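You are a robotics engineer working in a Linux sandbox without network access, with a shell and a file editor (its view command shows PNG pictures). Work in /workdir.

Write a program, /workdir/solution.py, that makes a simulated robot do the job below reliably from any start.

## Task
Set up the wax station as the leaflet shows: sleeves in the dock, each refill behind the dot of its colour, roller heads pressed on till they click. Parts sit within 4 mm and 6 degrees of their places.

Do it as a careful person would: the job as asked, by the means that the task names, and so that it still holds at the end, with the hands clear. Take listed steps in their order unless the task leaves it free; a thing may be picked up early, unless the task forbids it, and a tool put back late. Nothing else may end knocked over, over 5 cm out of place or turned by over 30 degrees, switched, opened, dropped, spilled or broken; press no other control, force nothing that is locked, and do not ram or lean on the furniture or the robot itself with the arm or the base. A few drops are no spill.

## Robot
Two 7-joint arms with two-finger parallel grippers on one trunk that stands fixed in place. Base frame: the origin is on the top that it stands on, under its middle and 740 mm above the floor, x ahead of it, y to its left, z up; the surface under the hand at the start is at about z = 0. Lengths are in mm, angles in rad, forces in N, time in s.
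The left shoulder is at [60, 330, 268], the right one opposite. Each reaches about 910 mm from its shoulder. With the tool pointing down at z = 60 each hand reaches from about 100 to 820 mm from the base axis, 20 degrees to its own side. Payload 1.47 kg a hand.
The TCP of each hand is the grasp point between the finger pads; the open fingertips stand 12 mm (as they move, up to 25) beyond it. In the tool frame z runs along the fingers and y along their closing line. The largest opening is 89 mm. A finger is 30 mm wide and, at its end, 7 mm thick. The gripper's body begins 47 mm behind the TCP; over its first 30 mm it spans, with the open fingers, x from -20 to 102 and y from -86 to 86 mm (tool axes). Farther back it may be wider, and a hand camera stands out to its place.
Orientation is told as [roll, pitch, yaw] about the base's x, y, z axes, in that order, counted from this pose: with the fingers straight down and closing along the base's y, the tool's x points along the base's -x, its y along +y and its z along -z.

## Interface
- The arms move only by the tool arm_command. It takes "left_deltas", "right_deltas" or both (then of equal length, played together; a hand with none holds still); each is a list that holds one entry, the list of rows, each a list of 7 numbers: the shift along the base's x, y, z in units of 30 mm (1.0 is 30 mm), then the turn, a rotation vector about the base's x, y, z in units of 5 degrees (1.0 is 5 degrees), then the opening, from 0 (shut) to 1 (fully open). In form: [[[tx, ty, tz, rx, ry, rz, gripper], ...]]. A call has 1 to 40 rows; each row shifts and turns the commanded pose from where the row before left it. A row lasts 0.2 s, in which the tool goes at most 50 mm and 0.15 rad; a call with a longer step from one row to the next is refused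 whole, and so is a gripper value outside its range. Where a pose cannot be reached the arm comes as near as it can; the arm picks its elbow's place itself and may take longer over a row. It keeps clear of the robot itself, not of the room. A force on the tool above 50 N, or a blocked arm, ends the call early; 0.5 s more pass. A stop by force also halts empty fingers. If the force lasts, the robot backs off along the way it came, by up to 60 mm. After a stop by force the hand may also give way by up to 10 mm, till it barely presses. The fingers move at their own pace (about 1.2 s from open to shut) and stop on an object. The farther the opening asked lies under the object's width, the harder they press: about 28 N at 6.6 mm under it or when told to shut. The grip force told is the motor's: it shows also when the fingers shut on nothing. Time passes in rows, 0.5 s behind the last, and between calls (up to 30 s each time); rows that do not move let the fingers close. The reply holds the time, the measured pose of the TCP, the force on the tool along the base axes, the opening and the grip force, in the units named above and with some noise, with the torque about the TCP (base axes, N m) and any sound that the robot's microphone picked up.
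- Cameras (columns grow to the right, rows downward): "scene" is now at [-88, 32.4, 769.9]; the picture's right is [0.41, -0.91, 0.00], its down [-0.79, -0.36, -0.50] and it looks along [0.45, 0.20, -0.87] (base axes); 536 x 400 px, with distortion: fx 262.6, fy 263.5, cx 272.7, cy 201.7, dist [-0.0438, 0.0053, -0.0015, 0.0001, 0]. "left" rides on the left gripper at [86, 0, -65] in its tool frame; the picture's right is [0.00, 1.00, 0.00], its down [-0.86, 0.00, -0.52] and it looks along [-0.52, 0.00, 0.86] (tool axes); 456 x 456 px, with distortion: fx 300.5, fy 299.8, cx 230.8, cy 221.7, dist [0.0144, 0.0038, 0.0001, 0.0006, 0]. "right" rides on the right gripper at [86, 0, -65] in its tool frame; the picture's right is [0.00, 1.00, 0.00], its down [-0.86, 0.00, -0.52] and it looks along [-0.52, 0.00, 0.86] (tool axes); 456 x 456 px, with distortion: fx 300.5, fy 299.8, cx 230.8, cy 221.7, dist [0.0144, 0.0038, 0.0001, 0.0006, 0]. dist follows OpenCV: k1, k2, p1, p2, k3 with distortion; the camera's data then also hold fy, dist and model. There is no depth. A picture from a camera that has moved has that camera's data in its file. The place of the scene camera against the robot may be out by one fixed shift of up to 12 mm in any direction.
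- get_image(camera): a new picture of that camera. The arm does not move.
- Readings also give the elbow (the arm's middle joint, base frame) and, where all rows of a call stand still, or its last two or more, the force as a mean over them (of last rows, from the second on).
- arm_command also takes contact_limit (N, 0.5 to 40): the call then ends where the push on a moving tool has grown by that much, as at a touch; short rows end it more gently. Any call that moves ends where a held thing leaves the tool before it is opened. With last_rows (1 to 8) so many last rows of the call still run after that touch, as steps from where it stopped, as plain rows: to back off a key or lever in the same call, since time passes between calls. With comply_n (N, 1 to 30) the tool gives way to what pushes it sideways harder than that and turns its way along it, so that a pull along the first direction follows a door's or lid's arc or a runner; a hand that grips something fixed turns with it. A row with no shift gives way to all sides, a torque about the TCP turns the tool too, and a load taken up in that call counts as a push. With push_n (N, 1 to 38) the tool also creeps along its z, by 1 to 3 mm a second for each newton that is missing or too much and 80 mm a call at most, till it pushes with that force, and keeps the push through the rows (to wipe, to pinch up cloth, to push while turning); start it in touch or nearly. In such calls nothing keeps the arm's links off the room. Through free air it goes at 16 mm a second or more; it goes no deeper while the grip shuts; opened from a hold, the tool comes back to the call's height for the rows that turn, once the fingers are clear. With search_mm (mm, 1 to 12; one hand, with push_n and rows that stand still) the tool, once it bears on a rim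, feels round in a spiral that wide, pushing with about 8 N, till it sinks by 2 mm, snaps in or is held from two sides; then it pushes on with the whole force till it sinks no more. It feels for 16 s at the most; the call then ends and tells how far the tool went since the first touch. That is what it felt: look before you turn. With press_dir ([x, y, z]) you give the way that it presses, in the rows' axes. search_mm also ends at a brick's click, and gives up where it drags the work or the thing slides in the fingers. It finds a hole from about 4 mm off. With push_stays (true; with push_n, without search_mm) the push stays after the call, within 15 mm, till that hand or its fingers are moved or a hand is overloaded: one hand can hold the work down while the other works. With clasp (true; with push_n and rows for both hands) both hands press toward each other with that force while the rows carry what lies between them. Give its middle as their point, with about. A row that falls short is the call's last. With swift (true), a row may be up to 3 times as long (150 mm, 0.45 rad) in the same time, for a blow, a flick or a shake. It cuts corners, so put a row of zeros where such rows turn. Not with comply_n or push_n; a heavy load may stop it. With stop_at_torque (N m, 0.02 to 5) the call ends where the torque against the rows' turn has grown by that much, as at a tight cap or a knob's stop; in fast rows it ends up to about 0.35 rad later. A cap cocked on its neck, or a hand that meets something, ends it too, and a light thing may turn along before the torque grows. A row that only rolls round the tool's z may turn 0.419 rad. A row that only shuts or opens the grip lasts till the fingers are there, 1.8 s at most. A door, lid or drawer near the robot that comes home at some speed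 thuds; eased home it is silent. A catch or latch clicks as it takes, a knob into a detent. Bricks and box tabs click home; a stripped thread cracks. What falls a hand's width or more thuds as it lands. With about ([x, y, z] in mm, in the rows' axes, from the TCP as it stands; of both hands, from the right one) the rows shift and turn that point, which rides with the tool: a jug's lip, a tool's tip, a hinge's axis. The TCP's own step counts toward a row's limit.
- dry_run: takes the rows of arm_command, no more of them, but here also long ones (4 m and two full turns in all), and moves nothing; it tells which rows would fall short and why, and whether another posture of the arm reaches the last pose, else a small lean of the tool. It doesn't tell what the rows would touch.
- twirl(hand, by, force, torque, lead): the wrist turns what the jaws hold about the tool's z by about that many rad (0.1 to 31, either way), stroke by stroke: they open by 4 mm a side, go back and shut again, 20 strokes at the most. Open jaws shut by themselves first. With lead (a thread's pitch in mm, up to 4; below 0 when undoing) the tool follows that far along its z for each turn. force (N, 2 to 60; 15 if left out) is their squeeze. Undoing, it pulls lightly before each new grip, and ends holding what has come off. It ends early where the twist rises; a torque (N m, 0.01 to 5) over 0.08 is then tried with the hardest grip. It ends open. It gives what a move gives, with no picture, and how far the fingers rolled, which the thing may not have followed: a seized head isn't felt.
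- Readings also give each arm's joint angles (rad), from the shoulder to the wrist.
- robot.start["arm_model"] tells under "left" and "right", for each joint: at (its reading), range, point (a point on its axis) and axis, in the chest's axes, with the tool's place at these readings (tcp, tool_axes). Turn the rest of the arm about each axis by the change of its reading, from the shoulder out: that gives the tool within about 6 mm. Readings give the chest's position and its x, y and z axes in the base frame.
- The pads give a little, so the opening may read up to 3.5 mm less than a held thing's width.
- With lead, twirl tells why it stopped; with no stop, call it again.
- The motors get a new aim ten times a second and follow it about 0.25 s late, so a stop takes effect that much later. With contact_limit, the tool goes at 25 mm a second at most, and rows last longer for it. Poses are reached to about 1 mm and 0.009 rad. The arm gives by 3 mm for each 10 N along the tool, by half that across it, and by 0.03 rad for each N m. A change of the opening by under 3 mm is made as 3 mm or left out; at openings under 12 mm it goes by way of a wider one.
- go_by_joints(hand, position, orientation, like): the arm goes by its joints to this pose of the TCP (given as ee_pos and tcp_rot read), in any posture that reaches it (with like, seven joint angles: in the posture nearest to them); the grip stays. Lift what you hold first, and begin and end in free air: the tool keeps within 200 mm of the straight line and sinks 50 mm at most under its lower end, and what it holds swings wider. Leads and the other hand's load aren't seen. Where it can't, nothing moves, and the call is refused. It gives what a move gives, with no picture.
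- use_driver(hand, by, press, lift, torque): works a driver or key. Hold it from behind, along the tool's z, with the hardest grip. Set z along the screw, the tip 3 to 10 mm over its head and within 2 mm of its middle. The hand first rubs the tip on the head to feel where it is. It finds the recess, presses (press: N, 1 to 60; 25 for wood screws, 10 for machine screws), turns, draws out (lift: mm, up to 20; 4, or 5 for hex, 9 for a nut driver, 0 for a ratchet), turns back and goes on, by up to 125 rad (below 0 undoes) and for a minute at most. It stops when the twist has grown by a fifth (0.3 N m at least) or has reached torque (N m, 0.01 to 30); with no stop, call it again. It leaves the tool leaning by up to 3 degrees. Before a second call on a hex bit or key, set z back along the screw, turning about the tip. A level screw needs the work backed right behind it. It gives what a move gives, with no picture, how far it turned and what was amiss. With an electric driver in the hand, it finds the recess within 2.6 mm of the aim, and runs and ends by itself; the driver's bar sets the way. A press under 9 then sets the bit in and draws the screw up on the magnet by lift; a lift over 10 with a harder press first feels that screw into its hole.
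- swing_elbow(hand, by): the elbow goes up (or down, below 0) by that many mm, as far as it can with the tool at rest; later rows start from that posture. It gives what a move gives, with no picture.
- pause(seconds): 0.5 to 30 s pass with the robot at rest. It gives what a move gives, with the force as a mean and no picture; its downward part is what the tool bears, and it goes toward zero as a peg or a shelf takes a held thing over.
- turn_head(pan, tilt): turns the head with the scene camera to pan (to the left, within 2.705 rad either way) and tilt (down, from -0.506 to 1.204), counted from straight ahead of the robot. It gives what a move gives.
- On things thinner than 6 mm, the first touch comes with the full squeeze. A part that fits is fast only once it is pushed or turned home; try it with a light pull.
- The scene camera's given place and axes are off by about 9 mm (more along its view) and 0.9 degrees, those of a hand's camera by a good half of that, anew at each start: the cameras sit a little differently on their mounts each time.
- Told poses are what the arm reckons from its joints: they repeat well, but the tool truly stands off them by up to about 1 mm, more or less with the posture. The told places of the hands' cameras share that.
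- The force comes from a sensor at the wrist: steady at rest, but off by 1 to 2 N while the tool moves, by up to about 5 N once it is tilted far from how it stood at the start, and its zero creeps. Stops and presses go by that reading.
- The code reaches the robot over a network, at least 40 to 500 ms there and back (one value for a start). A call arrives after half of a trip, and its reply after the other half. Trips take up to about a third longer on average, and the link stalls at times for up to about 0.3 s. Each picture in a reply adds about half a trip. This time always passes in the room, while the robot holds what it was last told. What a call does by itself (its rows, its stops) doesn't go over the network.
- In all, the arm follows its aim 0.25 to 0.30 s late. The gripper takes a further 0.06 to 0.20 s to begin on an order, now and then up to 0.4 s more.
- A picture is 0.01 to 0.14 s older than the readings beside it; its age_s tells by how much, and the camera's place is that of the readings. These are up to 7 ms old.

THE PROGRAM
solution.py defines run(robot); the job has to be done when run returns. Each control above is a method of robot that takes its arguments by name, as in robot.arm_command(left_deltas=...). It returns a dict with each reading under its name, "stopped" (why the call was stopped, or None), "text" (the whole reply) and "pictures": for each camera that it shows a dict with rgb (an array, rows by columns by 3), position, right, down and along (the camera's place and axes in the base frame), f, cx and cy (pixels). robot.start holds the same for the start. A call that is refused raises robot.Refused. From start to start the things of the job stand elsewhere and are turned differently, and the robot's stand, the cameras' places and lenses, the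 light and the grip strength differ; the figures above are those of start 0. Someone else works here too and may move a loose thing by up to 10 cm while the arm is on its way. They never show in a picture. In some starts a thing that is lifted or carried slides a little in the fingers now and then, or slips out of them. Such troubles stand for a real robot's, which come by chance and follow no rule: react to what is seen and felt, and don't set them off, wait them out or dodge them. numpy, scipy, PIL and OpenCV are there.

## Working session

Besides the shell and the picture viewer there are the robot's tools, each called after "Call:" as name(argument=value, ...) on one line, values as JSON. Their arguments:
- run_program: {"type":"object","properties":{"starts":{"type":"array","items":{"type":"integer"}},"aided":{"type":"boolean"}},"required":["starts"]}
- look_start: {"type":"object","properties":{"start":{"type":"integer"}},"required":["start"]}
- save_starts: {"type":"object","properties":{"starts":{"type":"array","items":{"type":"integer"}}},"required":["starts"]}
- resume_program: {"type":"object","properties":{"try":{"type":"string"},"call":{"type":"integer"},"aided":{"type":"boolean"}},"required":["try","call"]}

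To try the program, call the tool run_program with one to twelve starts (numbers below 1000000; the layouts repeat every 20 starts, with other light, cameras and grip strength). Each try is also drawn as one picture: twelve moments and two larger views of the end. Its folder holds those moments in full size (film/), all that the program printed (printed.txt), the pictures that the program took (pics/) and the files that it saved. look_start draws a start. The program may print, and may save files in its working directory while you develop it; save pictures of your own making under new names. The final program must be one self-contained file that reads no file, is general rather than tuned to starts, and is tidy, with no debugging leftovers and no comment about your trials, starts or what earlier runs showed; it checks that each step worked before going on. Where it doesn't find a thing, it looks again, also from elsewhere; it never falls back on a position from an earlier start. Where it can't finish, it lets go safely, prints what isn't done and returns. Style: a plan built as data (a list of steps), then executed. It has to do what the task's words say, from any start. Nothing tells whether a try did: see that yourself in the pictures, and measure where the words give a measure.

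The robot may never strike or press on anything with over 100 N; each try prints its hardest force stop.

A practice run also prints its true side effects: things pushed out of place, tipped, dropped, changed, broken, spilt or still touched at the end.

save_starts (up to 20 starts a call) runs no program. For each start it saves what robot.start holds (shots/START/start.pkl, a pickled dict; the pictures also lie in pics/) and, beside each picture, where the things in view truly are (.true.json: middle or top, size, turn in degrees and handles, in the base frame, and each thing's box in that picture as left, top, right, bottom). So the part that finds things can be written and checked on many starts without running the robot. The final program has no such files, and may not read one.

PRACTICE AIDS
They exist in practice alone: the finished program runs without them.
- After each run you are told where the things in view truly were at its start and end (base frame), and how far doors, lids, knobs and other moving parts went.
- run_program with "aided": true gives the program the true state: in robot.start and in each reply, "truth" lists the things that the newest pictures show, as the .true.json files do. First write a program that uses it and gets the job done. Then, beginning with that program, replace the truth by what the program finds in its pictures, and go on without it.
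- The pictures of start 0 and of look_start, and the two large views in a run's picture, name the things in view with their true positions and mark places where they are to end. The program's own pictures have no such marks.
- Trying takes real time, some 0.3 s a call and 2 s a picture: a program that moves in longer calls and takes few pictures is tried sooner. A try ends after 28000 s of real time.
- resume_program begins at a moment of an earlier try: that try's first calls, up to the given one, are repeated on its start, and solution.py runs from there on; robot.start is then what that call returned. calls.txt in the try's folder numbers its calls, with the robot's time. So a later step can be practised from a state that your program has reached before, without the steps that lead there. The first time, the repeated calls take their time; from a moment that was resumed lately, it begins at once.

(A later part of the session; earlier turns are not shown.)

```bash
cd /workdir && wc -l src/*.py && cat src/a_head.py src/b_shapes.py
```

```text
  134 src/a_head.py
  158 src/b_shapes.py
  155 src/c_view.py
   63 src/d_search.py
  196 src/e_arm.py
  310 src/f_scene.py
  156 src/g_grasp.py
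  281 src/h_work.py
 1453 total
"""Sets up the wax station: sleeves into the dock, refills behind their dots, heads clicked on.

The left arm does the work. Things are found by fitting their shapes to the edges in the pictures
of its hand camera, whose mount is first calibrated on the dock's dots. Lengths are in mm.
"""
import contextlib
import functools
import itertools
from dataclasses import dataclass, field, replace

import cv2
import numpy as np
from scipy.optimize import least_squares
from scipy.spatial import ConvexHull
from scipy.spatial.transform import Rotation

DEG = np.pi / 180
UP = np.array([0.0, 0.0, 1.0])


# ---------------------------------------------------------------- geometry

def frame(at=(0, 0, 0), yaw=0.0, pitch=0.0, roll=0.0):
    pose = np.eye(4)
    pose[:3, :3] = Rotation.from_euler("xyz", [roll, pitch, yaw]).as_matrix()
    pose[:3, 3] = at
    return pose


def apply(pose, points):
    return np.asarray(points, float) @ pose[:3, :3].T + pose[:3, 3]


def inverse(pose):
    return np.linalg.inv(pose)


def shifted(pose, by):
    return frame(by) @ pose


def raised_to(pose, z):
    return shifted(pose, UP * (z - pose[2, 3]))


def at_least(pose, z):
    return raised_to(pose, max(pose[2, 3], z))


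def backed_off(tool, way):
    return tool @ frame((0, 0, -way))


def heading(vector):
    return np.arctan2(vector[1], vector[0])


def wrap(angle, period=2 * np.pi):
    return (angle + period / 2) % period - period / 2


def at_height(point, z):
    return np.array([point[0], point[1], z], float)


def norm(vectors):
    return np.linalg.norm(vectors, axis=-1)


def ring(length, width, radius=0.0, z=0.0, at=(0.0, 0.0)):
    """The corners of a level rectangle with rounded corners."""
    points = []
    for k, (sx, sy) in enumerate(((1, 1), (-1, 1), (-1, -1), (1, -1))):
        for a in (k + np.linspace(0, 1, 4 if radius else 1)) * np.pi / 2:
            points.append([at[0] + sx * (length / 2 - radius) + radius * np.cos(a),
                           at[1] + sy * (width / 2 - radius) + radius * np.sin(a), z])
    return np.array(points)


class Solid:
    """A convex body spanned by rings of points."""

    def __init__(self, *rings):
        points = np.unique(np.vstack(rings).round(6), axis=0)
        hull = ConvexHull(points)
        self.low, self.high = points.min(0), points.max(0)
        self.planes = np.unique(hull.equations.round(4), axis=0)
        normal = hull.equations[:, :3]
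        pairs = [(a, b) for a, others in enumerate(hull.neighbors) for b in others
                 if a < b and normal[a] @ normal[b] < 0.999]
        self.edges = np.array([points[np.intersect1d(*hull.simplices[[a, b]])] for a, b in pairs])
        self.sides = normal[np.array(pairs)]

    def outline(self, eye):
        """The silhouette and the sharp creases as seen from a point."""
        facing = np.einsum("ijk,ik->ij", self.sides, eye - self.edges[:, 0]) > 0
        sharp = np.sum(self.sides[:, 0] * self.sides[:, 1], axis=1) < 0.5
        return self.edges[(facing[:, 0] != facing[:, 1]) | (sharp & facing.any(1))]

    def hides(self, eye, points, margin):
        """Which of the points this body, grown by a margin, hides from the eye."""
        start = self.planes[:, :3] @ eye + self.planes[:, 3] - margin
        rate = (points - eye) @ self.planes[:, :3].T
        rate[np.abs(rate) < 1e-9] = 1e-9
        cut = -start / rate
        return np.where(rate < 0, cut, 0).max(1) < np.where(rate > 0, cut, 1).min(1).clip(max=1)

    def distance(self, points):
        """How far the points are outside at the least; below 0 inside."""
        return (points @ self.planes[:, :3].T + self.planes[:, 3]).max(-1)

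    @functools.cache
    def samples(self):
        """Points all through the body."""
        axes = [np.linspace(a, b, 3 + int(b - a) // 12) for a, b in zip(self.low, self.high)]
        grid = np.stack(np.meshgrid(*axes), -1).reshape(-1, 3)
        on_edges = np.linspace(self.edges[:, 0], self.edges[:, 1], 5).reshape(-1, 3)
        return np.vstack([grid[self.distance(grid) < 0.1], on_edges])


def block(length, width, bottom, top, radius=0.0, bevel=0.0, foot=0.0, at=(0.0, 0.0)):
    """An upright block with rounded corners and a bevel at its top and at its foot."""
    levels = ((foot, bottom), (0, bottom + foot), (0, top - bevel), (bevel, top))
    return Solid(*(ring(length - 2 * cut, width - 2 * cut, max(radius - cut, 0), z, at)
                   for cut, z in levels))


def print_on_faces(length, bottom, top, depth, x=0.0):
    """A rectangle on the front face and its like on the back face, each with its normal."""
    flat = ring(length, top - bottom, at=(x, (top + bottom) / 2))
    return [(flat[:, [0, 2, 1]] + [0, side * depth / 2, 0], np.array([0, side, 0]))
            for side in (-1, 1)]


# ---------------------------------------------------------------- the things
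# A thing's frame: origin under its middle, x along its long side, its front towards -y.

@dataclass
class Shape:
    size: tuple
    solids: list
    marks: list = field(default_factory=list)    # outlines on faces: (points, the face's normal)
    telltale: np.ndarray = None                  # the edges to search by, if not those on its top

    def corners(self):
        return np.unique(np.vstack([solid.edges.reshape(-1, 3) for solid in self.solids]), axis=0)

    def resting(self, turn, support=0.0):
        """Its pose when it is so turned and rests at a height, its middle over the origin."""
        middle = apply(turn, UP * self.size[2] / 2)
        return shifted(turn, -at_height(middle, apply(turn, self.corners)[:, 2].min() - support))


BAY_X, BAY_Y, DOT_Y, DOCK_TOP = (-78, 0, 78), 8, -29, 46
ROLLER = [[x, 7.5 * np.cos(a), 23 + 7.5 * np.sin(a)]
          for a in np.arange(20) * 18 * DEG for x in (-23, 23)]
NECK_BEVEL = np.array([[21.5, -8.5, 114.5], [21.5, 8.5, 114.5], [20.5, 7.5, 116], [20.5, -7.5, 116]])
SHAPES = {
    "dock": Shape((250, 92, 46), [block(250, 92, 0, DOCK_TOP, radius=16, bevel=2.5, foot=2.5)],
                  [(ring(63, 39, 8, DOCK_TOP - 2, (x, BAY_Y)), UP) for x in BAY_X]
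                  + [(ring(16, 16, 8, DOCK_TOP, (x, DOT_Y)), UP) for x in BAY_X]),
    "dot": Shape((16, 16, 0), [block(16, 16, -0.1, 0, radius=8)]),
    "sleeve": Shape((62, 38, 100), [block(62, 38, 0, 100, radius=7.5, bevel=1.5, foot=3)],
                    [(ring(50, 24, 2.5, 99), UP)]
                    + [m for x in (-13, 0, 13) for m in print_on_faces(6, 33, 84, 38, x)]),
    "refill": Shape((49, 23, 116), [block(49, 23, 0, 108, radius=4, foot=2),
                                    block(43, 17, 107, 116, bevel=1.2)],
                    [(NECK_BEVEL * [end, 1, 1], np.array([end, 0, 0])) for end in (-1, 1)]
                    + print_on_faces(38, 86, 104, 23)),
    "head": Shape((51, 25, 30), [block(51, 25, 0, 16, radius=3, foot=2), Solid(ROLLER)]
                  + [block(4, 15.5, 16, 28, at=(x, 0)) for x in (-23.5, 23.5)],
                  [(ring(44, 18, z=1), -UP)]),
    "rack": Shape((230, 150, 30), [block(230, 150, 0, 6, radius=12),
                                   block(212, 40, 6, 30, at=(0, 40))]),
    "board": Shape((250, 100, 6), [block(250, 100, 0, 6, radius=12)]),
    "leaflet": Shape((420, 193, 265), [Solid(ring(420, 193), ring(420, 1, z=265))],
                     telltale=np.array([[[x, -96, 0], [x + 6, -96, 0]] for x in range(-210, 210, 6)])),
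}


@dataclass
class Handling:
    """How a kind of part is held, how it sits on the thing that takes it, and how it falls."""
    depths: tuple    # how far the fingertips reach down from its top, the best first
    seat: float      # the height of its foot over the foot of the thing that takes it
    entry: float     # its way from the rim to the seat
    steady: float    # the tilt (degrees) from which it drops back onto its foot
    fallen: tuple    # the turns in which it lies once it has fallen over


ON_END, ON_SIDE = frame(pitch=90 * DEG), frame(roll=90 * DEG)
HANDLING = {
    "sleeve": Handling((34, 25, 17), 18, 28, 3, (ON_END, ON_SIDE)),
    "refill": Handling((25,), 12, 88, 3, (ON_END, ON_SIDE)),
    "head": Handling((27, 22), 108, 8, 31, (ON_END, frame(roll=110 * DEG), frame(roll=170 * DEG))),
}
WHITE, BEIGE = (0.01, 0.01), (0.07, 0.21)


@dataclass(eq=False)
class Thing:
    kind: str
    tint: tuple = None
    pose: np.ndarray = None      # None while it is not known
    seated: bool = False

    @property
    def shape(self):
        return SHAPES[self.kind]

    @property
    def sort(self):
        """Parts of one sort can stand in for each other."""
        return self.kind, self.tint

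    @property
    def middle(self):
        return apply(self.pose, UP * self.shape.size[2] / 2)

    @property
    def corners(self):
        return apply(self.pose, self.shape.corners)

    @property
    def top(self):
        return at_height(self.middle, self.corners[:, 2].max())

    @property
    def heading(self):
        """The direction of one of its level sides."""
        return heading(self.pose[:, np.abs(self.pose[2, :2]).round().argmin()])

    @property
    def upright(self):
        return self.pose[2, 2] > np.cos(2 * DEG)

    @property
    def level(self):
        """Whether it rests flat on one of its faces."""
        return np.abs(self.pose[2, :3]).max() > np.cos(2 * DEG)

    def distance(self, points, above=-1.0):
        """How near the points come to those of its solids that rise above a height."""
        local = apply(inverse(self.pose), points)
        return min((solid.distance(local).min() for solid in self.shape.solids
                    if apply(self.pose, solid.edges)[..., 2].max() > above), default=np.inf)


# ---------------------------------------------------------------- the hand, in the tool's frame

TOOL_DOWN = np.diag([-1.0, 1.0, -1.0, 1.0])
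OPEN = 88.8
WRIST = np.array([0, 0, -250])
CAMERA, CLEAR_SIGHT = np.array([86, 0, -65]), np.array([-0.35, 0, 0.937])
HAND_BODY = [block(124, 64, -100, -46, at=(41, 0)), block(108, 114, -260, -73, radius=30)]


def fingertip(gap):
    """How far the fingertips stand beyond the TCP: they swing on links of 55 mm."""
    return np.sqrt(55 ** 2 - (gap / 2 - 9) ** 2) - 30.5


@functools.cache
def finger_solids(gap):
    def slab(side, thickness, z, inner=gap / 2):
        return ring(30, thickness, z=z, at=(0, side * (inner + thickness / 2)))

    tip = fingertip(gap)
    return [solid for side in (-1, 1) for solid in (
        Solid(slab(side, 7, tip), slab(side, 7, tip - 18)),
        Solid(slab(side, 12, tip - 18), slab(side, 12, tip - 39)),
        Solid(slab(side, 18, tip - 39), slab(side, 75, -47, inner=10)))]


@functools.cache
def hand_points(gap):
    return np.vstack([solid.samples() for solid in finger_solids(gap) + HAND_BODY])


def tool_pose(at, yaw, pitch=0.0):
    return frame(at, yaw, pitch) @ TOOL_DOWN


def lean(tool):
    """The angle between the fingers and straight down."""
    return np.arccos(np.clip(-tool[2, 2], -1, 1))


def tool_angles(tool):
    """Yaw, pitch and roll."""
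    return Rotation.from_matrix((tool @ TOOL_DOWN)[:3, :3]).as_euler("xyz")[::-1].copy()
```

```bash
cd /workdir && cat src/c_view.py src/d_search.py src/e_arm.py
```

```text
# ---------------------------------------------------------------- seeing

def lookup(image, pixels):
    """The image's values at pixel places, 0 outside of it."""
    flat = pixels.reshape(-1, 2).astype(np.float32)
    rows = np.resize(flat, (len(flat) // 1000 + 1, 1000, 2))
    values = cv2.remap(image, rows, None, cv2.INTER_LINEAR).reshape(-1, *image.shape[2:])
    return values[:len(flat)].reshape(pixels.shape[:-1] + image.shape[2:])


class Camera:
    """What has been learnt about a hand camera."""

    def __init__(self):
        self.calibrated = False
        self.mount = np.eye(4)      # the correction to its told pose
        self.white = np.zeros(2)    # the tint that it gives to a white thing


class View:
    """A hand camera's picture. in_front: the fingers and what they hold, as solids with poses."""

    def __init__(self, picture, camera, in_front):
        self.picture, self.camera, self.in_front = picture, camera, in_front
        self.told = frame(picture["position"])
        self.told[:3, :3] = np.transpose([picture[k] for k in ("right", "down", "along")])
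        rgb = cv2.GaussianBlur(np.asarray(picture["rgb"], np.float32), (0, 0), 0.7)
        self.rgb = rgb / max(float(np.percentile(rgb, 90)), 1)
        tone = np.log(self.rgb + 0.2)
        self.tone = tone - 0.5 * tone.mean(2, keepdims=True)

    @property
    def eye(self):
        return (self.told @ self.camera.mount)[:3, 3]

    def project(self, points):
        p = self.picture
        q = apply(inverse(self.told @ self.camera.mount), points)
        depth = np.maximum(q[..., 2], 1)
        x, y = (q[..., 0] / depth).clip(-2, 2), (q[..., 1] / depth).clip(-2, 2)
        k1, k2, p1, p2, k3 = p.get("dist", np.zeros(5))
        r = x * x + y * y
        gain = 1 + r * (k1 + r * (k2 + r * k3))
        u = x * gain + 2 * p1 * x * y + p2 * (r + 2 * x * x)
        v = y * gain + 2 * p2 * x * y + p1 * (r + 2 * y * y)
        return np.stack([p["f"] * u + p["cx"], p.get("fy", p["f"]) * v + p["cy"]], -1)

    def sees(self, points, others=(), margin=2.0):
        """Which points are in the picture and not behind the fingers or the other things."""
        pixels = self.project(points)
        seen = ((pixels > 4) & (pixels < np.array(self.rgb.shape[1::-1]) - 5)).all(-1)
        bodies = self.in_front + [(s, t.pose) for t in others for s in t.shape.solids]
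        for solid, pose in bodies:
            back = inverse(pose)
            seen[seen] = ~solid.hides(apply(back, self.eye), apply(back, points[seen]), margin)
        return seen

    def tints(self, points, others=()):
        """Red over green and yellow over blue, at those of the points that are seen."""
        pixels = self.project(points)
        logs = np.log(lookup(self.rgb, pixels) + 0.03)[self.sees(points, others)]
        return logs @ [[1, 0.5], [-1, 0.5], [0, -1]]


def nearest(views, point):
    """The four pictures that show a point from nearest by."""
    return sorted((v for v in views if v.sees(point[None])[0]), key=lambda v: norm(v.eye - point))[:4]


def edge_pieces(shape, pose, eye):
    """The shape's edges as seen from a point, cut into short pieces: their two ends."""
    eye = apply(inverse(pose), eye)
    groups = [(solid.outline(eye), solid) for solid in shape.solids]
    for points, normal in shape.marks:
        if normal @ (eye - points[0]) > 0.2 * norm(eye - points[0]):
            groups.append((np.stack([points, np.roll(points, 1, 0)], 1), shape.solids[0]))
    spacing, pieces = 4 + shape.size[0] / 25, []
    for edges, owner in groups:
        length = norm(edges[:, 1] - edges[:, 0])
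        count = np.where(length > 1.5, np.ceil(length / spacing), 0).astype(int)
        which = np.repeat(np.arange(len(edges)), count)
        place = np.arange(len(which)) - (np.cumsum(count) - count)[which]
        share = ((place[:, None] + [0, 1]) / count[which, None])[..., None]
        cut = edges[which, :1] * (1 - share) + edges[which, 1:] * share
        for solid in shape.solids:
            if solid is not owner:
                cut = cut[~solid.hides(eye, cut.mean(1), -0.1)]
        pieces.append(cut)
    return apply(pose, np.vstack(pieces))


def find_edges(view, shape, pose, others, reach):
    """For each piece of edge: how it shifts (px) with the pose, the offsets (px) and strengths
    of the best picture edges within reach (mm) of it, its weight, and the pixels to a mm."""
    pieces = edge_pieces(shape, pose, view.eye)
    pieces = pieces[view.sees(pieces.mean(1), others)]
    middle, ends = pieces.mean(1), view.project(pieces)
    along = ends[:, 1] - ends[:, 0]
    across = along[:, ::-1] * [1, -1] / (norm(along)[:, None] + 1e-9)
    scale = view.picture["f"] / norm(middle - view.eye)
    span = np.clip(reach * scale, 3, 24)
    steps = np.arange(-1 - span.max(initial=3), 1.1 + span.max(initial=3), 0.5)
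    pixels = (ends[:, None, None, 0] + along[:, None, None] * np.linspace(0.1, 0.9, 5)[:, None, None]
              + across[:, None, None] * steps[:, None])
    profile = lookup(view.tone, pixels.clip(0, np.array(view.rgb.shape[1::-1]) - 1)).mean(1)
    slope = norm(profile[:, 2:] - profile[:, :-2])
    before, here, after = slope[:, :-2], slope[:, 1:-1], slope[:, 2:]
    offset = steps[2:-2] + 0.25 * (before - after) / np.minimum(before - 2 * here + after, -1e-9)
    peak = here * ((here > before) & (here >= after) & (np.abs(offset) < span[:, None]))
    best = np.argsort(-peak, 1)[:, :4]
    peak, offset = np.take_along_axis(peak, best, 1), np.take_along_axis(offset, best, 1)
    strength = peak ** 2 / (peak ** 2 + 0.015 ** 2) * np.sqrt(peak / (peak[:, :1] + 1e-9))
    shift = np.stack([np.sum((view.project(middle + d) - view.project(middle)) * across, 1)
                      for d in np.eye(3) * 0.1], 1) / 0.1
    change = np.hstack([shift, np.cross(middle - apply(pose, UP * shape.size[2] / 2), shift)])
    return change, offset.clip(-99, 99), strength, np.minimum(norm(along) / 6, 1), scale


def nudged(pose, shape, step):
    """The pose shifted, and turned about the thing's middle, by a step of six numbers."""
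    middle = apply(pose, UP * shape.size[2] / 2)
    move = frame(middle + step[:3])
    move[:3, :3] = Rotation.from_rotvec(step[3:]).as_matrix()
    return move @ frame(-middle) @ pose


def fit(views, shape, guess, play, others=(), reach=6.0, axes=np.eye(3)):
    """The pose near the guess that fits the pictures best, and the share of edges that agree.
    play: how far it may shift (mm) along and turn (degrees) about the axes."""
    basis = np.kron(np.diag([1, DEG]), axes) * play
    pose, total = guess, np.zeros(6)
    for wide in (reach, reach / 2, 1.5):
        found = [find_edges(view, shape, pose, others, wide) for view in views]
        change, offset, strength, weight, scale = map(np.concatenate, zip(*found))
        if weight.sum() < 5:
            return guess, 0.0
        change, step = change @ basis, np.zeros(6)
        for share in np.geomspace(0.6, 0.15, 10):
            sigma = np.maximum(share * wide * scale, 0.7)
            miss = offset - (change @ step)[:, None]
            match = strength * np.exp(-0.5 * (miss / sigma[:, None]) ** 2)
            trust = match / (match.sum(1, keepdims=True) + 0.2) * (weight / sigma ** 2)[:, None]
            step = np.linalg.solve(change.T @ (change * trust.sum(1, keepdims=True)) + np.eye(6),
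                                   change.T @ (trust * offset).sum(1) - total)
        total = total + step
        pose = nudged(guess, shape, basis @ total)
    return pose, float(match.max(1) @ weight / weight.sum())




def best_fit(fits):
    return max(fits, key=lambda found: found[1])


class TopMap:
    """Pictures laid flat on level planes over an area, leaving out the things already known."""
    DIRECTIONS = 12

    def __init__(self, views, area, known, cell):
        self.views, self.known, self.cell, self.levels = views, known, cell, {}
        axes = [np.arange(low, high, cell) for low, high in zip(*area)]
        self.grid = np.stack(np.meshgrid(*axes, [0.0], indexing="ij"), -1)[:, :, 0]

    def edges(self, z):
        """For each direction, a map of how well the edges at this height agree with it."""
        if z not in self.levels:
            total = count = 0
            points = self.grid + UP * z
            for view in self.views:
                flat = lookup(view.tone, view.project(points))
                seen = view.sees(points[1::3, 1::3], self.known).astype(np.float32)
                seen = cv2.resize(seen, flat.shape[1::-1]) > 0.99
                slope = np.gradient(flat, axis=0) + 1j * np.gradient(flat, axis=1)
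                total = total + seen * (slope ** 2).sum(2) / (norm(slope) ** 2 + 0.03 ** 2)
                count = count + seen
            maps = [np.float32(-part / (count + 0.5)) for part in (total.real, total.imag)]
            self.levels[z] = [cv2.GaussianBlur(m, (0, 0), 0.6) - cv2.blur(m, (15, 15)) / 2 for m in maps]
        real, imaginary = self.levels[z]
        turns = np.linspace(0, 2 * np.pi, self.DIRECTIONS, endpoint=False, dtype=np.float32)
        return [real * np.cos(turn) + imaginary * np.sin(turn) for turn in turns]

    def candidates(self, shape, rest, count):
        """The likeliest poses of a shape that rests in the given way."""
        pieces = edge_pieces(shape, rest, UP * 1e5) if shape.telltale is None else shape.telltale
        middle, along = pieces.mean(1), pieces[:, 1] - pieces[:, 0]
        top = round(middle[:, 2].max())
        levels = top + np.round((middle[:, 2] - top) / 7) * 7
        edges = {z: self.edges(z) for z in set(levels)}
        yaws = np.arange(0, 360, 6 if shape.size[0] < 100 else 3) * DEG
        rows, columns = self.grid.shape[:2]
        half = int(norm(middle[:, :2]).max() / self.cell) + 2
        votes = np.zeros((len(yaws), rows + 2 * half, columns + 2 * half), np.float32)
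        for vote, yaw in zip(votes, yaws):
            cells = half - np.round(apply(frame(yaw=yaw), middle)[:, :2] / self.cell).astype(int)
            ways = np.round((heading(along.T) + yaw) / np.pi * self.DIRECTIONS).astype(int)
            for (i, j), way, z, length in zip(cells, ways % self.DIRECTIONS, levels, norm(along).tolist()):
                vote[i:i + rows, j:j + columns] += length * edges[z][way]
        votes = votes[:, half:-half, half:-half].copy()
        for _ in range(count):
            k, i, j = np.unravel_index(votes.argmax(), votes.shape)
            yield frame(self.grid[i, j], yaws[k]) @ rest
            alike = np.abs(wrap(yaws - yaws[k], np.pi)) < 20 * DEG
            votes[alike, max(i - 4, 0):i + 5, max(j - 4, 0):j + 5] = -np.inf

    def guesses(self, parts, supports):
        """Likely poses for each sort among the parts, standing or fallen, at each of these heights."""
        rests = [(kind, turn) for kind in HANDLING for turn in (frame(), *HANDLING[kind].fallen)]
        for (kind, turn), support in itertools.product(rests, supports):
            wanted, shape = [part for part in parts if part.kind == kind], SHAPES[kind]
            flips = (0,) if turn[2, 2] > 0.9 else (0, np.pi)
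            count = (6 + 2 * len(wanted)) // len(flips)
            poses = self.candidates(shape, shape.resting(turn, support), count) if wanted else ()
            sorts = {part.sort: part for part in wanted}.values()
            for pose, part, flip in itertools.product(poses, sorts, flips):
                yield part, nudged(pose, shape, np.r_[0, 0, 0, UP * flip])


# ---------------------------------------------------------------- moving

CRUISE = 215    # from this height of the TCP on, the empty hand clears all the parts


class Setback(Exception):
    """Something was not as expected; the step starts over with a fresh look."""


class Arm:
    def __init__(self, robot, side):
        self.robot, self.side, self.reply = robot, side, robot.start
        self.mirror = 1 if side == "left" else -1
        self.shoulder = np.array([60, 330 * self.mirror, 268])
        self.first_posture = self.read("joint angles")
        self.wrist_zero = tool_angles(self.tool)[0] - self.bearing(self.tool) - self.mirror * self.first_posture[6]
        self.camera = Camera()
        self.aim = self.coordinates(self.tool)    # where the motors are believed to aim
        self.opening = OPEN
        self.knocked = False
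        self.held = None                          # the thing in the fingers
        self.hold = np.eye(4)                     # its pose in the tool's frame
        self.width = 0.0                          # the gap of the fingers on it

    def read(self, name):
        return np.array(self.reply[f"{self.side}_{name}"], float)

    @property
    def at(self):
        return self.read("ee_pos")

    @property
    def tool(self):
        return frame(self.at, *self.read("tcp_rot")[::-1]) @ TOOL_DOWN

    @property
    def gap(self):
        return float(self.read("finger_gap"))

    @property
    def push(self):
        return self.read("wrist_force")[2]

    @property
    def clicked(self):
        heard = [line for line in self.reply["text"].splitlines() if "heard" in line]
        return any("snap" in line or "click" in line for line in heard)

    def bearing(self, tool):
        """The direction from the shoulder to the wrist."""
        return heading(apply(tool, WRIST) - self.shoulder)

    def wrist_turn(self, tool):
        """How far the wrist is turned from the middle of its range in this pose."""
        return wrap(tool_angles(tool)[0] - self.bearing(tool) - self.wrist_zero)

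    def at_ease(self, tool):
        """Whether the arm can hold the hand like this without folding up or bending its wrist over."""
        wrist = apply(tool, WRIST)
        away = at_height(wrist - self.shoulder, 0)
        may_lean = norm(away) > 280 and wrist[0] > 130 and away @ tool[:3, 2] < 0.15 * norm(away)
        return abs(self.wrist_turn(tool)) < 135 * DEG and (may_lean or lean(tool) < 17 * DEG)

    def coordinates(self, tool):
        """Place, yaw, pitch and roll, the yaw counted so that the wrist stays in its range."""
        yaw = self.bearing(tool) + self.wrist_zero + self.wrist_turn(tool)
        return np.r_[tool[:3, 3], yaw, tool_angles(tool)[1:]]

    def row(self, shift=(0, 0, 0), turn=(0, 0, 0)):
        return np.r_[np.divide(shift, 30), np.divide(turn, 5 * DEG), self.opening / OPEN].tolist()

    def rows(self, goals, pace, swing=0.13):
        """The rows that lead through the poses, each of at most pace mm and swing rad."""
        rows, stops = [], [self.aim] + [self.coordinates(goal) for goal in goals]
        for start, end in zip(stops, stops[1:]):
            count = int(0.9999 + max(norm((end - start)[:3]) / pace, norm((end - start)[3:]) / swing))
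            path = [frame(p[:3], *p[3:]) for p in np.linspace(start, end, count + 1)]
            for a, b in zip(path, path[1:]):
                turn = Rotation.from_matrix(b[:3, :3] @ a[:3, :3].T).as_rotvec()
                rows.append(self.row((b - a)[:3, 3], turn))
        return rows

    def eased(self, tool, nearest=190):
        """The pose, shifted level till the arm is neither folded up nor stretched out in it."""
        hand, wrist = at_height(tool[:3, 3] - self.shoulder, 0), apply(tool, WRIST) - self.shoulder
        farthest = np.sqrt(max(632 ** 2 - wrist[2] ** 2, 0)) + 72
        return shifted(tool, hand * max(nearest / norm(hand) - 1, 0)
                       + at_height(wrist, 0) * min(farthest / norm(wrist[:2]) - 1, 0))

    def across(self, goal, height):
        """Poses at a height or over it that lead round the shoulder to above a goal."""
        start, end = (self.coordinates(at_least(pose, height)) for pose in (self.tool, goal))
        count = 3 + int(max(norm((end - start)[:3]) / 150, norm((end - start)[3:]) / 0.7))
        return [self.eased(frame(p[:3], *p[3:]) @ TOOL_DOWN) for p in np.linspace(start, end, count)]

    def route(self, goal, height):
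        """The poses on the way up, across and down to a goal."""
        return [at_least(self.tool, CRUISE), *self.across(goal, height), at_least(goal, CRUISE), goal]

    def reaches(self, tool):
        """Whether the arm could come to this pose along the fingers, and rise again, with some to spare."""
        nearer = shifted(tool, (-10, 0, 0))
        poses = self.route(backed_off(tool, 48), 260) + [tool, nearer, at_least(nearer, CRUISE)]
        rows = self.rows(poses, 300, 0.7)[:40]
        return "fall short" not in self.robot.dry_run(**{f"{self.side}_deltas": [rows]})["text"]

    def heed(self, reply):
        """Takes in the robot's reply to a move; tells whether the move ran to its end."""
        self.reply = reply
        self.aim = self.coordinates(self.tool)
        trace(self)  # DEV
        if self.held:
            self.held.pose = self.tool @ self.hold
            if "left the tool" in reply["text"] or self.gap < self.width - 4:
                self.held = None
                raise Setback("it slipped out of the fingers")
        return not reply["stopped"]

    def play(self, rows, **options):
        """Runs the rows; tells whether they ran to their end."""
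        calls = [{f"{self.side}_deltas": [rows[first:first + 40]]} for first in range(0, len(rows), 40)]
        return all(self.heed(self.robot.arm_command(**deltas, **options)) for deltas in calls)

    def move(self, *goals, pace=40.0):
        """Moves through free air, only slowly once it has knocked on something; tells whether it
        got there."""
        caution = {"contact_limit": 12} if self.knocked else {}
        if not self.play(self.rows(goals, pace) + [self.row()], **caution):
            self.knocked = True
            raise Setback("the arm was stopped on its way")
        miss = self.aim - self.coordinates(goals[-1])
        arrived = norm(miss[:3]) < 5 and norm(wrap(miss[3:])) < 3 * DEG
        if arrived and norm(miss) < 2:    # that little is mostly play in the joints
            self.aim -= 0.6 * miss
        return arrived

    def move_exactly(self, goal, pace=10.0):
        for _ in range(3):
            self.move(goal, pace=pace)
            if norm((self.at - goal[:3, 3])[:2]) < 0.8:
                break
        if norm(self.at - goal[:3, 3]) > 3:
            raise Setback("the arm does not reach there")

    def feel(self, goal, limit, pace=5.0):
        """Moves slowly till a touch of that many N; tells how far the goal is still away."""
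        self.play(self.rows([goal], pace), contact_limit=limit)
        return norm(goal[:3, 3] - self.at)

    def grip(self, opening):
        self.opening = min(opening, OPEN)
        self.play([self.row()])

    def move_with_elbow_up(self, goal):
        arrived = self.move(goal)
        if self.read("elbow")[2] < 470:
            self.heed(self.robot.swing_elbow(hand=self.side, by=300))
        return arrived

    def travel(self, goal, height):
        """Goes up, across and down, higher up if that way is out of reach; tells whether it got there."""
        leaning = max(lean(self.tool), lean(goal)) > 29 * DEG    # then the elbow tends to drop
        for more in (0, 70):
            route = self.route(goal, height + more)
            if all(map(self.move_with_elbow_up, route)) if leaning else self.move(*route):
                return True
        return False

    def unwind(self):
        """Brings the arm back to its first posture if its joints have wound away from it."""
        turned = np.abs(self.read("joint angles"))
        if max(turned[0], turned[2]) > 2.3 or turned[4] > 1.7:
            place = [260, 130 * self.mirror, 360]
            self.travel(tool_pose(place, tool_angles(self.tool)[0]), 320)
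            note("  UNWIND", self.at, self.read("joint angles"))  # DEV
            if self.at[2] > 330:
                with contextlib.suppress(self.robot.Refused):
                    self.heed(self.robot.go_by_joints(hand=self.side, position=place, like=list(self.first_posture),
                                                      orientation=[0, 0, 90 * self.mirror * DEG]))

    def park(self):
        """Takes the hand out of the other arm's way."""
        place = np.array([260, 560 * self.mirror, 340])
        self.travel(tool_pose(place, 120 * self.mirror * DEG), height=340)
        if norm(self.at - place) > 40:
            raise Setback(f"the {self.side} arm does not get out of the way")


def viewpoint(target, distance, yaw, pitch):
    """The tool's pose for a look at a point past the fingers, at least from that distance."""
    tool = tool_pose(target, yaw, pitch)
    sight, camera = tool[:3, :3] @ CLEAR_SIGHT, tool[:3, :3] @ CAMERA
    distance = max(distance, (target[2] - camera[2] - CRUISE) / sight[2])
    return shifted(tool, -distance * sight - camera)
```

```bash
cd /workdir && cat src/f_scene.py
```

```text
# ---------------------------------------------------------------- knowing where things are

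WORK_AREA = ((0, -520), (720, 800))
# Rows of looks across the table: the x looked at, the distance, the hand's yaw and pitch (degrees).
SWEEPS = ((310, 430, 90, 25), (200, 380, 70, 15), (430, 420, 110, 15))
SWEEP_Y = (-250, -60, 130, 320, 510)
# Looks at the dock for a camera's mount: the point looked at (x, y from the dock), distance, yaw, pitch.
MOUNT_LOOKS = ((-20, 0, 260, 160, 0), (-20, 0, 260, 110, 28), (-110, -20, 250, 90, 0), (0, 70, 250, 90, 0),
               (0, -50, 320, 90, 0), (-20, 0, 250, 55, -10), (-20, 0, 300, 15, 20), (-20, 0, 250, 5, 0))
SURE, FOUND, STILL_THERE = 0.6, 0.45, 0.4    # shares of a thing's edges that agree with the pictures


class Scene:
    """The things on the table, as the arm's hand camera finds them."""

    def __init__(self, arm):
        self.arm = arm           # the arm at work
        self.dock = Thing("dock")
        self.furniture = [Thing("rack"), Thing("board"), Thing("leaflet")]
        self.parts = []
        self.dots = []           # the tint of each bay's dot, counted from white
        self.close_looks = []    # pictures of a place where a part turned out not to be
        self.in_vain = []        # poses of the tool in which it failed to get a part
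        self.used = []           # poses of the tool in which it has set a part down

    @property
    def loose(self):
        return [part for part in self.parts if not part.seated and part is not self.arm.held]

    def others(self, thing=None):
        return [t for t in [self.dock] + self.furniture + self.parts
                if t.pose is not None and t is not thing and t is not self.arm.held]

    def picture(self, past_held=True):
        arm = self.arm
        in_front = [(solid, arm.tool) for solid in finger_solids(round(arm.gap))]
        if arm.held and past_held:
            in_front += [(solid, shifted(arm.held.pose, -UP * slide))
                         for solid in arm.held.shape.solids for slide in (0, 10)]
        return View(arm.robot.get_image(camera=arm.side)["pictures"][arm.side], arm.camera, in_front)

    def safe_height(self, goal):
        """The TCP's height at which the hand and what it holds clear the things on the way to a goal."""
        arm = self.arm
        body = hand_points(round(arm.gap))
        hang = [tool[2, 3] - apply(tool, hand_points(0))[:, 2].min() for tool in (arm.tool, goal)]
        if arm.held:
            body = np.vstack([body, apply(arm.hold, arm.held.shape.corners)])
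            hang.append(norm(arm.held.corners - arm.at).max() + 5)
        tallest = max([DOCK_TOP] + [t.top[2] for t in self.others() if t in self.parts])
        height = max(CRUISE, tallest + 22 + max(hang))
        while any(self.crowds(apply(tool, body)) for tool in arm.across(goal, height)):
            height += 10
        return height

    def crowds(self, points):
        """Whether the points come close to anything tall."""
        return any(t.distance(points, above=150) < 20 for t in self.others())

    def arrives(self, goal):
        """Takes the hand there over all the things, feeling its way down while a part is lost;
        tells whether it got there."""
        arm, height = self.arm, self.safe_height(goal)
        if goal[2, 3] > height - 10 or all(part.pose is not None for part in self.parts):
            return arm.travel(goal, height)
        return arm.travel(at_least(goal, CRUISE), height) and arm.feel(goal, 6) < 5

    def travel(self, goal):
        if not self.arrives(goal):
            raise Setback("the hand did not get there")

    def look(self, tool):
        """A picture from this pose over the things, or from as near it as the hand gets."""
        tool = self.arm.eased(tool, nearest=145)
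        while self.crowds(apply(tool, hand_points(OPEN))):
            tool = shifted(tool, UP * 10)
        self.arm.travel(tool, self.safe_height(tool))
        return self.picture()

    def measure(self, thing, views, play=(5, 5, 0, 0, 0, 5), reach=6.0, guess=None):
        """Fits a thing to the pictures, starting where it is believed to be: pose and score."""
        guess = thing.pose if guess is None else guess
        near = [t for t in self.others(thing) if t.distance(guess[None, :3, 3], above=10) < 150]
        return fit(views, thing.shape, guess, play, near, reach)

    def colour_match(self, thing, pose, views):
        """From 0 to 1: how well the best of the pictures shows the thing's colour at a pose."""
        roller = thing.kind == "head" and pose[2, 2] > -0.7 and abs(pose[2, 0]) < 0.7
        solid, wanted = thing.shape.solids[int(roller)], BEIGE if roller else thing.tint
        middle = apply(pose, (solid.low + solid.high) / 2)
        points = edge_pieces(Shape(thing.shape.size, [solid]), pose, middle + UP * 1e5).mean(1)
        points += (middle - points) * [1, 1, 0] * (0.1 if thing.kind == "sleeve" else 0.5)
        strength, best = norm(np.array(wanted)), 0.0
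        for view in views:
            tints = view.tints(points, self.others(thing))
            if len(tints) > len(points) / 3:
                tint = np.median(tints, 0) - view.camera.white
                if strength > 0.3:
                    tint *= min(1, strength / (norm(tint) + 1e-6))
                best = max(best, np.exp(-(norm(tint - wanted) / max(0.17, 0.5 * strength)) ** 3))
        return best

    def survey(self):
        """Finds the dock and all that is loose; looks from more places while a thing is missing."""
        views, self.close_looks = self.close_looks, []
        if not self.arm.held:
            self.arm.opening = OPEN
        for (x, distance, yaw, pitch), least in zip(SWEEPS, (SURE, SURE, FOUND)):
            for y in sorted(SWEEP_Y, reverse=bool(self.arm.at[1] > 130)):
                views.append(self.look(viewpoint((x, y, 0), distance, yaw * DEG, pitch * DEG)))
            for part in self.loose:
                part.pose = None
            if not self.find_dock(views):
                continue
            for thing in self.furniture:
                self.find_large(thing, views, self.others(thing))
            if self.find_parts(self.loose, views, WORK_AREA, least):
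                return

    def find_large(self, thing, views, known):
        """Looks all over for the dock or a piece of furniture; tells whether it was found."""
        shape, fits = thing.shape, []
        count, reach = (8, 20) if thing.kind == "leaflet" else (4, 8)
        guesses = TopMap(views, WORK_AREA, known, 4).candidates(shape, frame(), count)
        for guess, turn in itertools.product(guesses, (0, np.pi)):
            pose, score = fit(views, shape, guess @ frame(yaw=turn), (20, 20, 0, 0, 0, 6), known, reach)
            if not self.arm.camera.calibrated:    # the pictures disagree yet: each judges by itself
                body = apply(pose, shape.solids[0].samples())
                clearest = sorted(views, key=lambda view: view.sees(body).mean())[-2:]
                score = np.mean([fit([view], shape, pose, (12, 12, 12, 0, 0, 3), known, 12)[1]
                                 for view in clearest])
            fits.append((pose, score))
        pose, score = best_fit(fits)
        note("large", thing.kind, pose, [round(float(f[1]), 2) for f in fits])  # DEV
        if score > STILL_THERE:
            thing.pose = pose
        return score > STILL_THERE

    def find_dock(self, views):
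        """Tells whether the dock's place is known. The first time, its dots tell what parts to seek."""
        dock, before = self.dock, self.dock.pose
        if self.parts and self.measure(dock, views, (1, 1, 0, 0, 0, 1), reach=3)[1] > STILL_THERE:
            return True
        if not self.find_large(dock, views, []):
            return False
        for part in self.parts:
            if part.seated:
                part.pose = dock.pose @ inverse(before) @ part.pose
        if not self.parts:
            views = self.calibrate(views)
            for x in BAY_X if self.arm.camera.calibrated else ():
                seen = self.tints_on_dock(views, x) - self.arm.camera.white
                self.dots.append(tuple(np.median(seen[norm(seen) >= np.median(norm(seen))], 0)))
                self.parts += [Thing("sleeve", WHITE), Thing("refill", self.dots[-1]), Thing("head", WHITE)]
            note("dots", np.array(self.dots).ravel())  # DEV
        return bool(self.parts)

    def tints_on_dock(self, views, *places):
        """The tints seen at these places along the row of dots."""
        points = apply(self.dock.pose, np.vstack([ring(6, 6, 3, DOCK_TOP, (x, DOT_Y)) for x in places]))
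        return np.vstack([view.tints(points, self.others(self.dock)) for view in views])

    def calibrate(self, views):
        """Looks at the dock from all round to learn the camera's mount and its white; gives the
        pictures."""
        arm = self.arm
        views = views + [self.look(viewpoint(self.dock.top + [x, y * arm.mirror, 0], distance,
                                             yaw * arm.mirror * DEG, pitch * DEG))
                         for x, y, distance, yaw, pitch in MOUNT_LOOKS]
        arm.camera.calibrated = all(self.adjust_mount(views, reach) for reach in (16, 8, 4))
        if arm.camera.calibrated:
            arm.camera.white = np.median(self.tints_on_dock(views, -39, 39), 0)
        return views

    def adjust_mount(self, views, reach):
        """Adjusts the mount and the dock's pose till the dots agree in all the pictures."""
        dock, others, sightings = self.dock, self.others(self.dock), []
        for view in views:
            pose, score = fit([view], dock.shape, dock.pose, (reach, reach, reach / 2, 0, 0, 3), others, reach)
            for spot in [(x, DOT_Y, DOCK_TOP) for x in BAY_X if score > FOUND]:
                dot, sure = fit([view], SHAPES["dot"], pose @ frame(spot), (2, 2, 0, 0, 0, 0), reach=3)
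                if sure > 0.7 and view.sees(apply(dot, ring(18, 18)), others).all():
                    sightings.append((view, spot, view.project(dot[:3, 3])))

        def misses(q):
            self.arm.camera.mount[:] = frame(q[:3], *q[3:6] * DEG)
            pose = dock.pose @ frame((q[6], q[7], 0), q[8] * DEG)
            errors = [view.project(apply(pose, spot)) - pixel for view, spot, pixel in sightings]
            return np.r_[np.ravel(errors), q / 30]

        best = least_squares(misses, np.zeros(9), loss="soft_l1", f_scale=0.3, x_scale="jac").x
        note("calib", len(sightings), np.sqrt(np.mean(misses(best) ** 2)), best)  # DEV
        if np.median(np.abs(misses(best))) > 1 or len(sightings) < 8:
            self.arm.camera.mount[:] = np.eye(4)
            return False
        dock.pose = dock.pose @ frame((best[6], best[7], 0), best[8] * DEG)
        return True

    def appraise(self, part, guess, views):
        """Fits a part near a guess: how well it agrees in edges, colour and room, and the pose."""
        shape, others = part.shape, self.others(part)
        body = apply(guess, shape.solids[0].samples())
        middle = replace(part, pose=guess).middle
        views = nearest(views, middle)
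        if (not views or any(norm((t.middle - middle)[:2]) < 21 for t in others if t in self.loose)
                or any(t.distance(body) < -6 for t in others if (part.kind, t.kind) != ("refill", "rack"))):
            return 0.0, guess
        fallen = guess[2, 2] < 0.9
        tilt = 5 if fallen and part.kind == "head" else 0
        pose, score = self.measure(part, views, (6, 6, 3, tilt, tilt, 6), guess=guess)
        in_sight = max(view.sees(body, others).mean() for view in views)
        score *= self.colour_match(part, pose, views) * min(1, in_sight / 0.5)
        return score * (0.9 if fallen else 1), pose

    def find_parts(self, missing, views, area, least, offers=()):
        """Seeks parts on the table, then on top of things, then leaning; tells whether all were found.
        An offer is a score, a pose and a part of the sort that may be there."""
        for supports, enough in (((4,), FOUND + 0.05), ((18, 32, 46), SURE)):
            top_map = TopMap(views, area, [t for t in self.others() if t.kind not in ("rack", "board")], 2)
            offers = [*offers, *((*self.appraise(part, guess, views), part)
                                 for part, guess in top_map.guesses(missing, supports))]
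            offers = self.assign(missing, offers, views, enough)
        leaning = [(*self.appraise(part, self.with_lean(part, guess, views), views), part)
                   for score, guess, part in offers[-8:] if score > 0]
        self.assign(missing, offers + leaning, views, least)
        return not missing

    def assign(self, missing, offers, views, least):
        """Gives the missing parts the best places on offer, if they score enough, and takes them off
        the list. Gives the offers that are left, the best last."""
        while offers := sorted((o for o in offers if any(p.sort == o[2].sort for p in missing)), key=lambda o: o[0]):
            before, guess, like = offers[-1]
            part = next(part for part in missing if part.sort == like.sort)
            score, pose = self.appraise(part, guess, views)    # anew, as the place may be taken by now
            if score < before - 0.05:
                offers[-1] = score, pose, part
            elif score > least - 0.1 * (part.kind == "refill"):    # its colour makes up for faint edges
                part.pose = pose
                missing.remove(part)
                note("found", part.kind, pose, score)  # DEV
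            else:
                break
        return offers

    def inspect(self, part):
        """Measures a loose part from near by, searching round it if need be; gives the pictures."""
        arm, top = self.arm, part.top
        arm.opening = OPEN
        slanting = part.heading + np.arange(1, 8, 2) * 45 * DEG
        tools = sorted((viewpoint(top, 190, yaw, 15 * DEG) for yaw in slanting),
                       key=lambda tool: abs(arm.wrist_turn(tool)))
        views = [self.look(viewpoint(top, 190, tool_angles(tools[1])[0], -5 * DEG)), self.look(tools[0])]
        for end in (1, -1) if part.pose[2, 2] < 0.5 else ():    # a lying part's top shows from its ends
            tools = [viewpoint(top, 210, heading(end * part.pose[:, 2]) + yaw * DEG, -15 * DEG) for yaw in (-30, 30)]
            views.append(self.look(min(tools, key=lambda tool: abs(arm.wrist_turn(tool)))))
        scores = [self.measure(part, [view])[1] for view in views]
        note("  singly", np.array(scores))  # DEV
        if max(scores) > SURE:    # then a picture that shows nothing of it has something in the way
            views = [view for view, score in zip(views, scores) if score > STILL_THERE / 2]
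        score, pose = self.appraise(part, part.pose, views)
        note("  near", part.kind, pose, score)  # DEV
        if not part.upright or score < FOUND + 0.1:
            part.pose = None
            half_turn = np.r_[0, 0, 0, np.pi * pose[:3, np.abs(pose[2, :3]).argmax()]]
            offers = [(*self.appraise(part, guess, views), part)
                      for guess in (pose, nudged(pose, part.shape, half_turn))]
            if not self.find_parts([part], views, (top[:2] - 110, top[:2] + 110), FOUND, offers):
                self.close_looks = views
                raise Setback(f"the {part.kind} is not where it was seen")
            pose = part.pose
        part.pose = self.with_lean(part, pose, views)
        return views

    def with_lean(self, part, pose, views):
        """The pose, or a leaning one near it if that agrees clearly better with the pictures."""
        there = replace(part, pose=pose)
        pivot, views = frame(there.top, there.heading), nearest(views, there.middle)
        guesses = [pivot @ frame(**{axis: tilt * DEG}) @ inverse(pivot) @ pose
                   for axis in ("pitch", "roll") for tilt in range(-30, 31, 6)]
        leaning, score = best_fit(self.measure(part, views, (6, 6, 4, 5, 5, 5), guess=guess)
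                                  for guess in guesses)
        note("  lean", part.kind, leaning, score, score - self.measure(part, views, guess=pose)[1])  # DEV
        return leaning if score > self.measure(part, views, guess=pose)[1] + 0.06 else pose

    def find_at(self, part, seat):
        """The pose of a part in or just over its seat, seen from the front and from above; else None."""
        self.arm.move(at_least(self.arm.tool, CRUISE))
        self.arm.opening = OPEN
        for turn in (90, 130):
            over = tool_pose(at_height(seat[:3, 3], CRUISE + 10), self.dock.heading + turn * DEG)
            views = [self.look(over @ frame((back, 0, 0))) for back in (-45, 35)]
            pose, score = best_fit(self.measure(part, views, (3, 3, 3, 0, 0, 3), 4, shifted(seat, UP * lift))
                                   for lift in (0, 3, 6, 9))
            note("  CHECK", part.kind, pose, (pose - seat)[:3, 3], score, self.colour_match(part, pose, views))  # DEV
            if score > FOUND and (part.kind != "refill" or self.colour_match(part, pose, views) > 0.3):
                return pose
        return None

    def measure_slide(self):
        """Looks how far the held part has slid up or down between the fingers."""
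        arm, part, view = self.arm, self.arm.held, self.picture(past_held=False)
        guesses = [shifted(part.pose, -UP * slide) for slide in range(-12, 19, 3)]
        pose, score = best_fit(fit([view], part.shape, guess, (0.5, 0.5, 2, 0, 0, 0.5), reach=3,
                                   axes=arm.tool[:3, :3]) for guess in guesses)
        note("  slide", (pose - part.pose)[:3, 3], score, part.kind, raised_to(part.pose, pose[2, 3]))  # DEV
        if score > STILL_THERE:
            part.pose = raised_to(part.pose, pose[2, 3])
            arm.hold = inverse(arm.tool) @ part.pose
```

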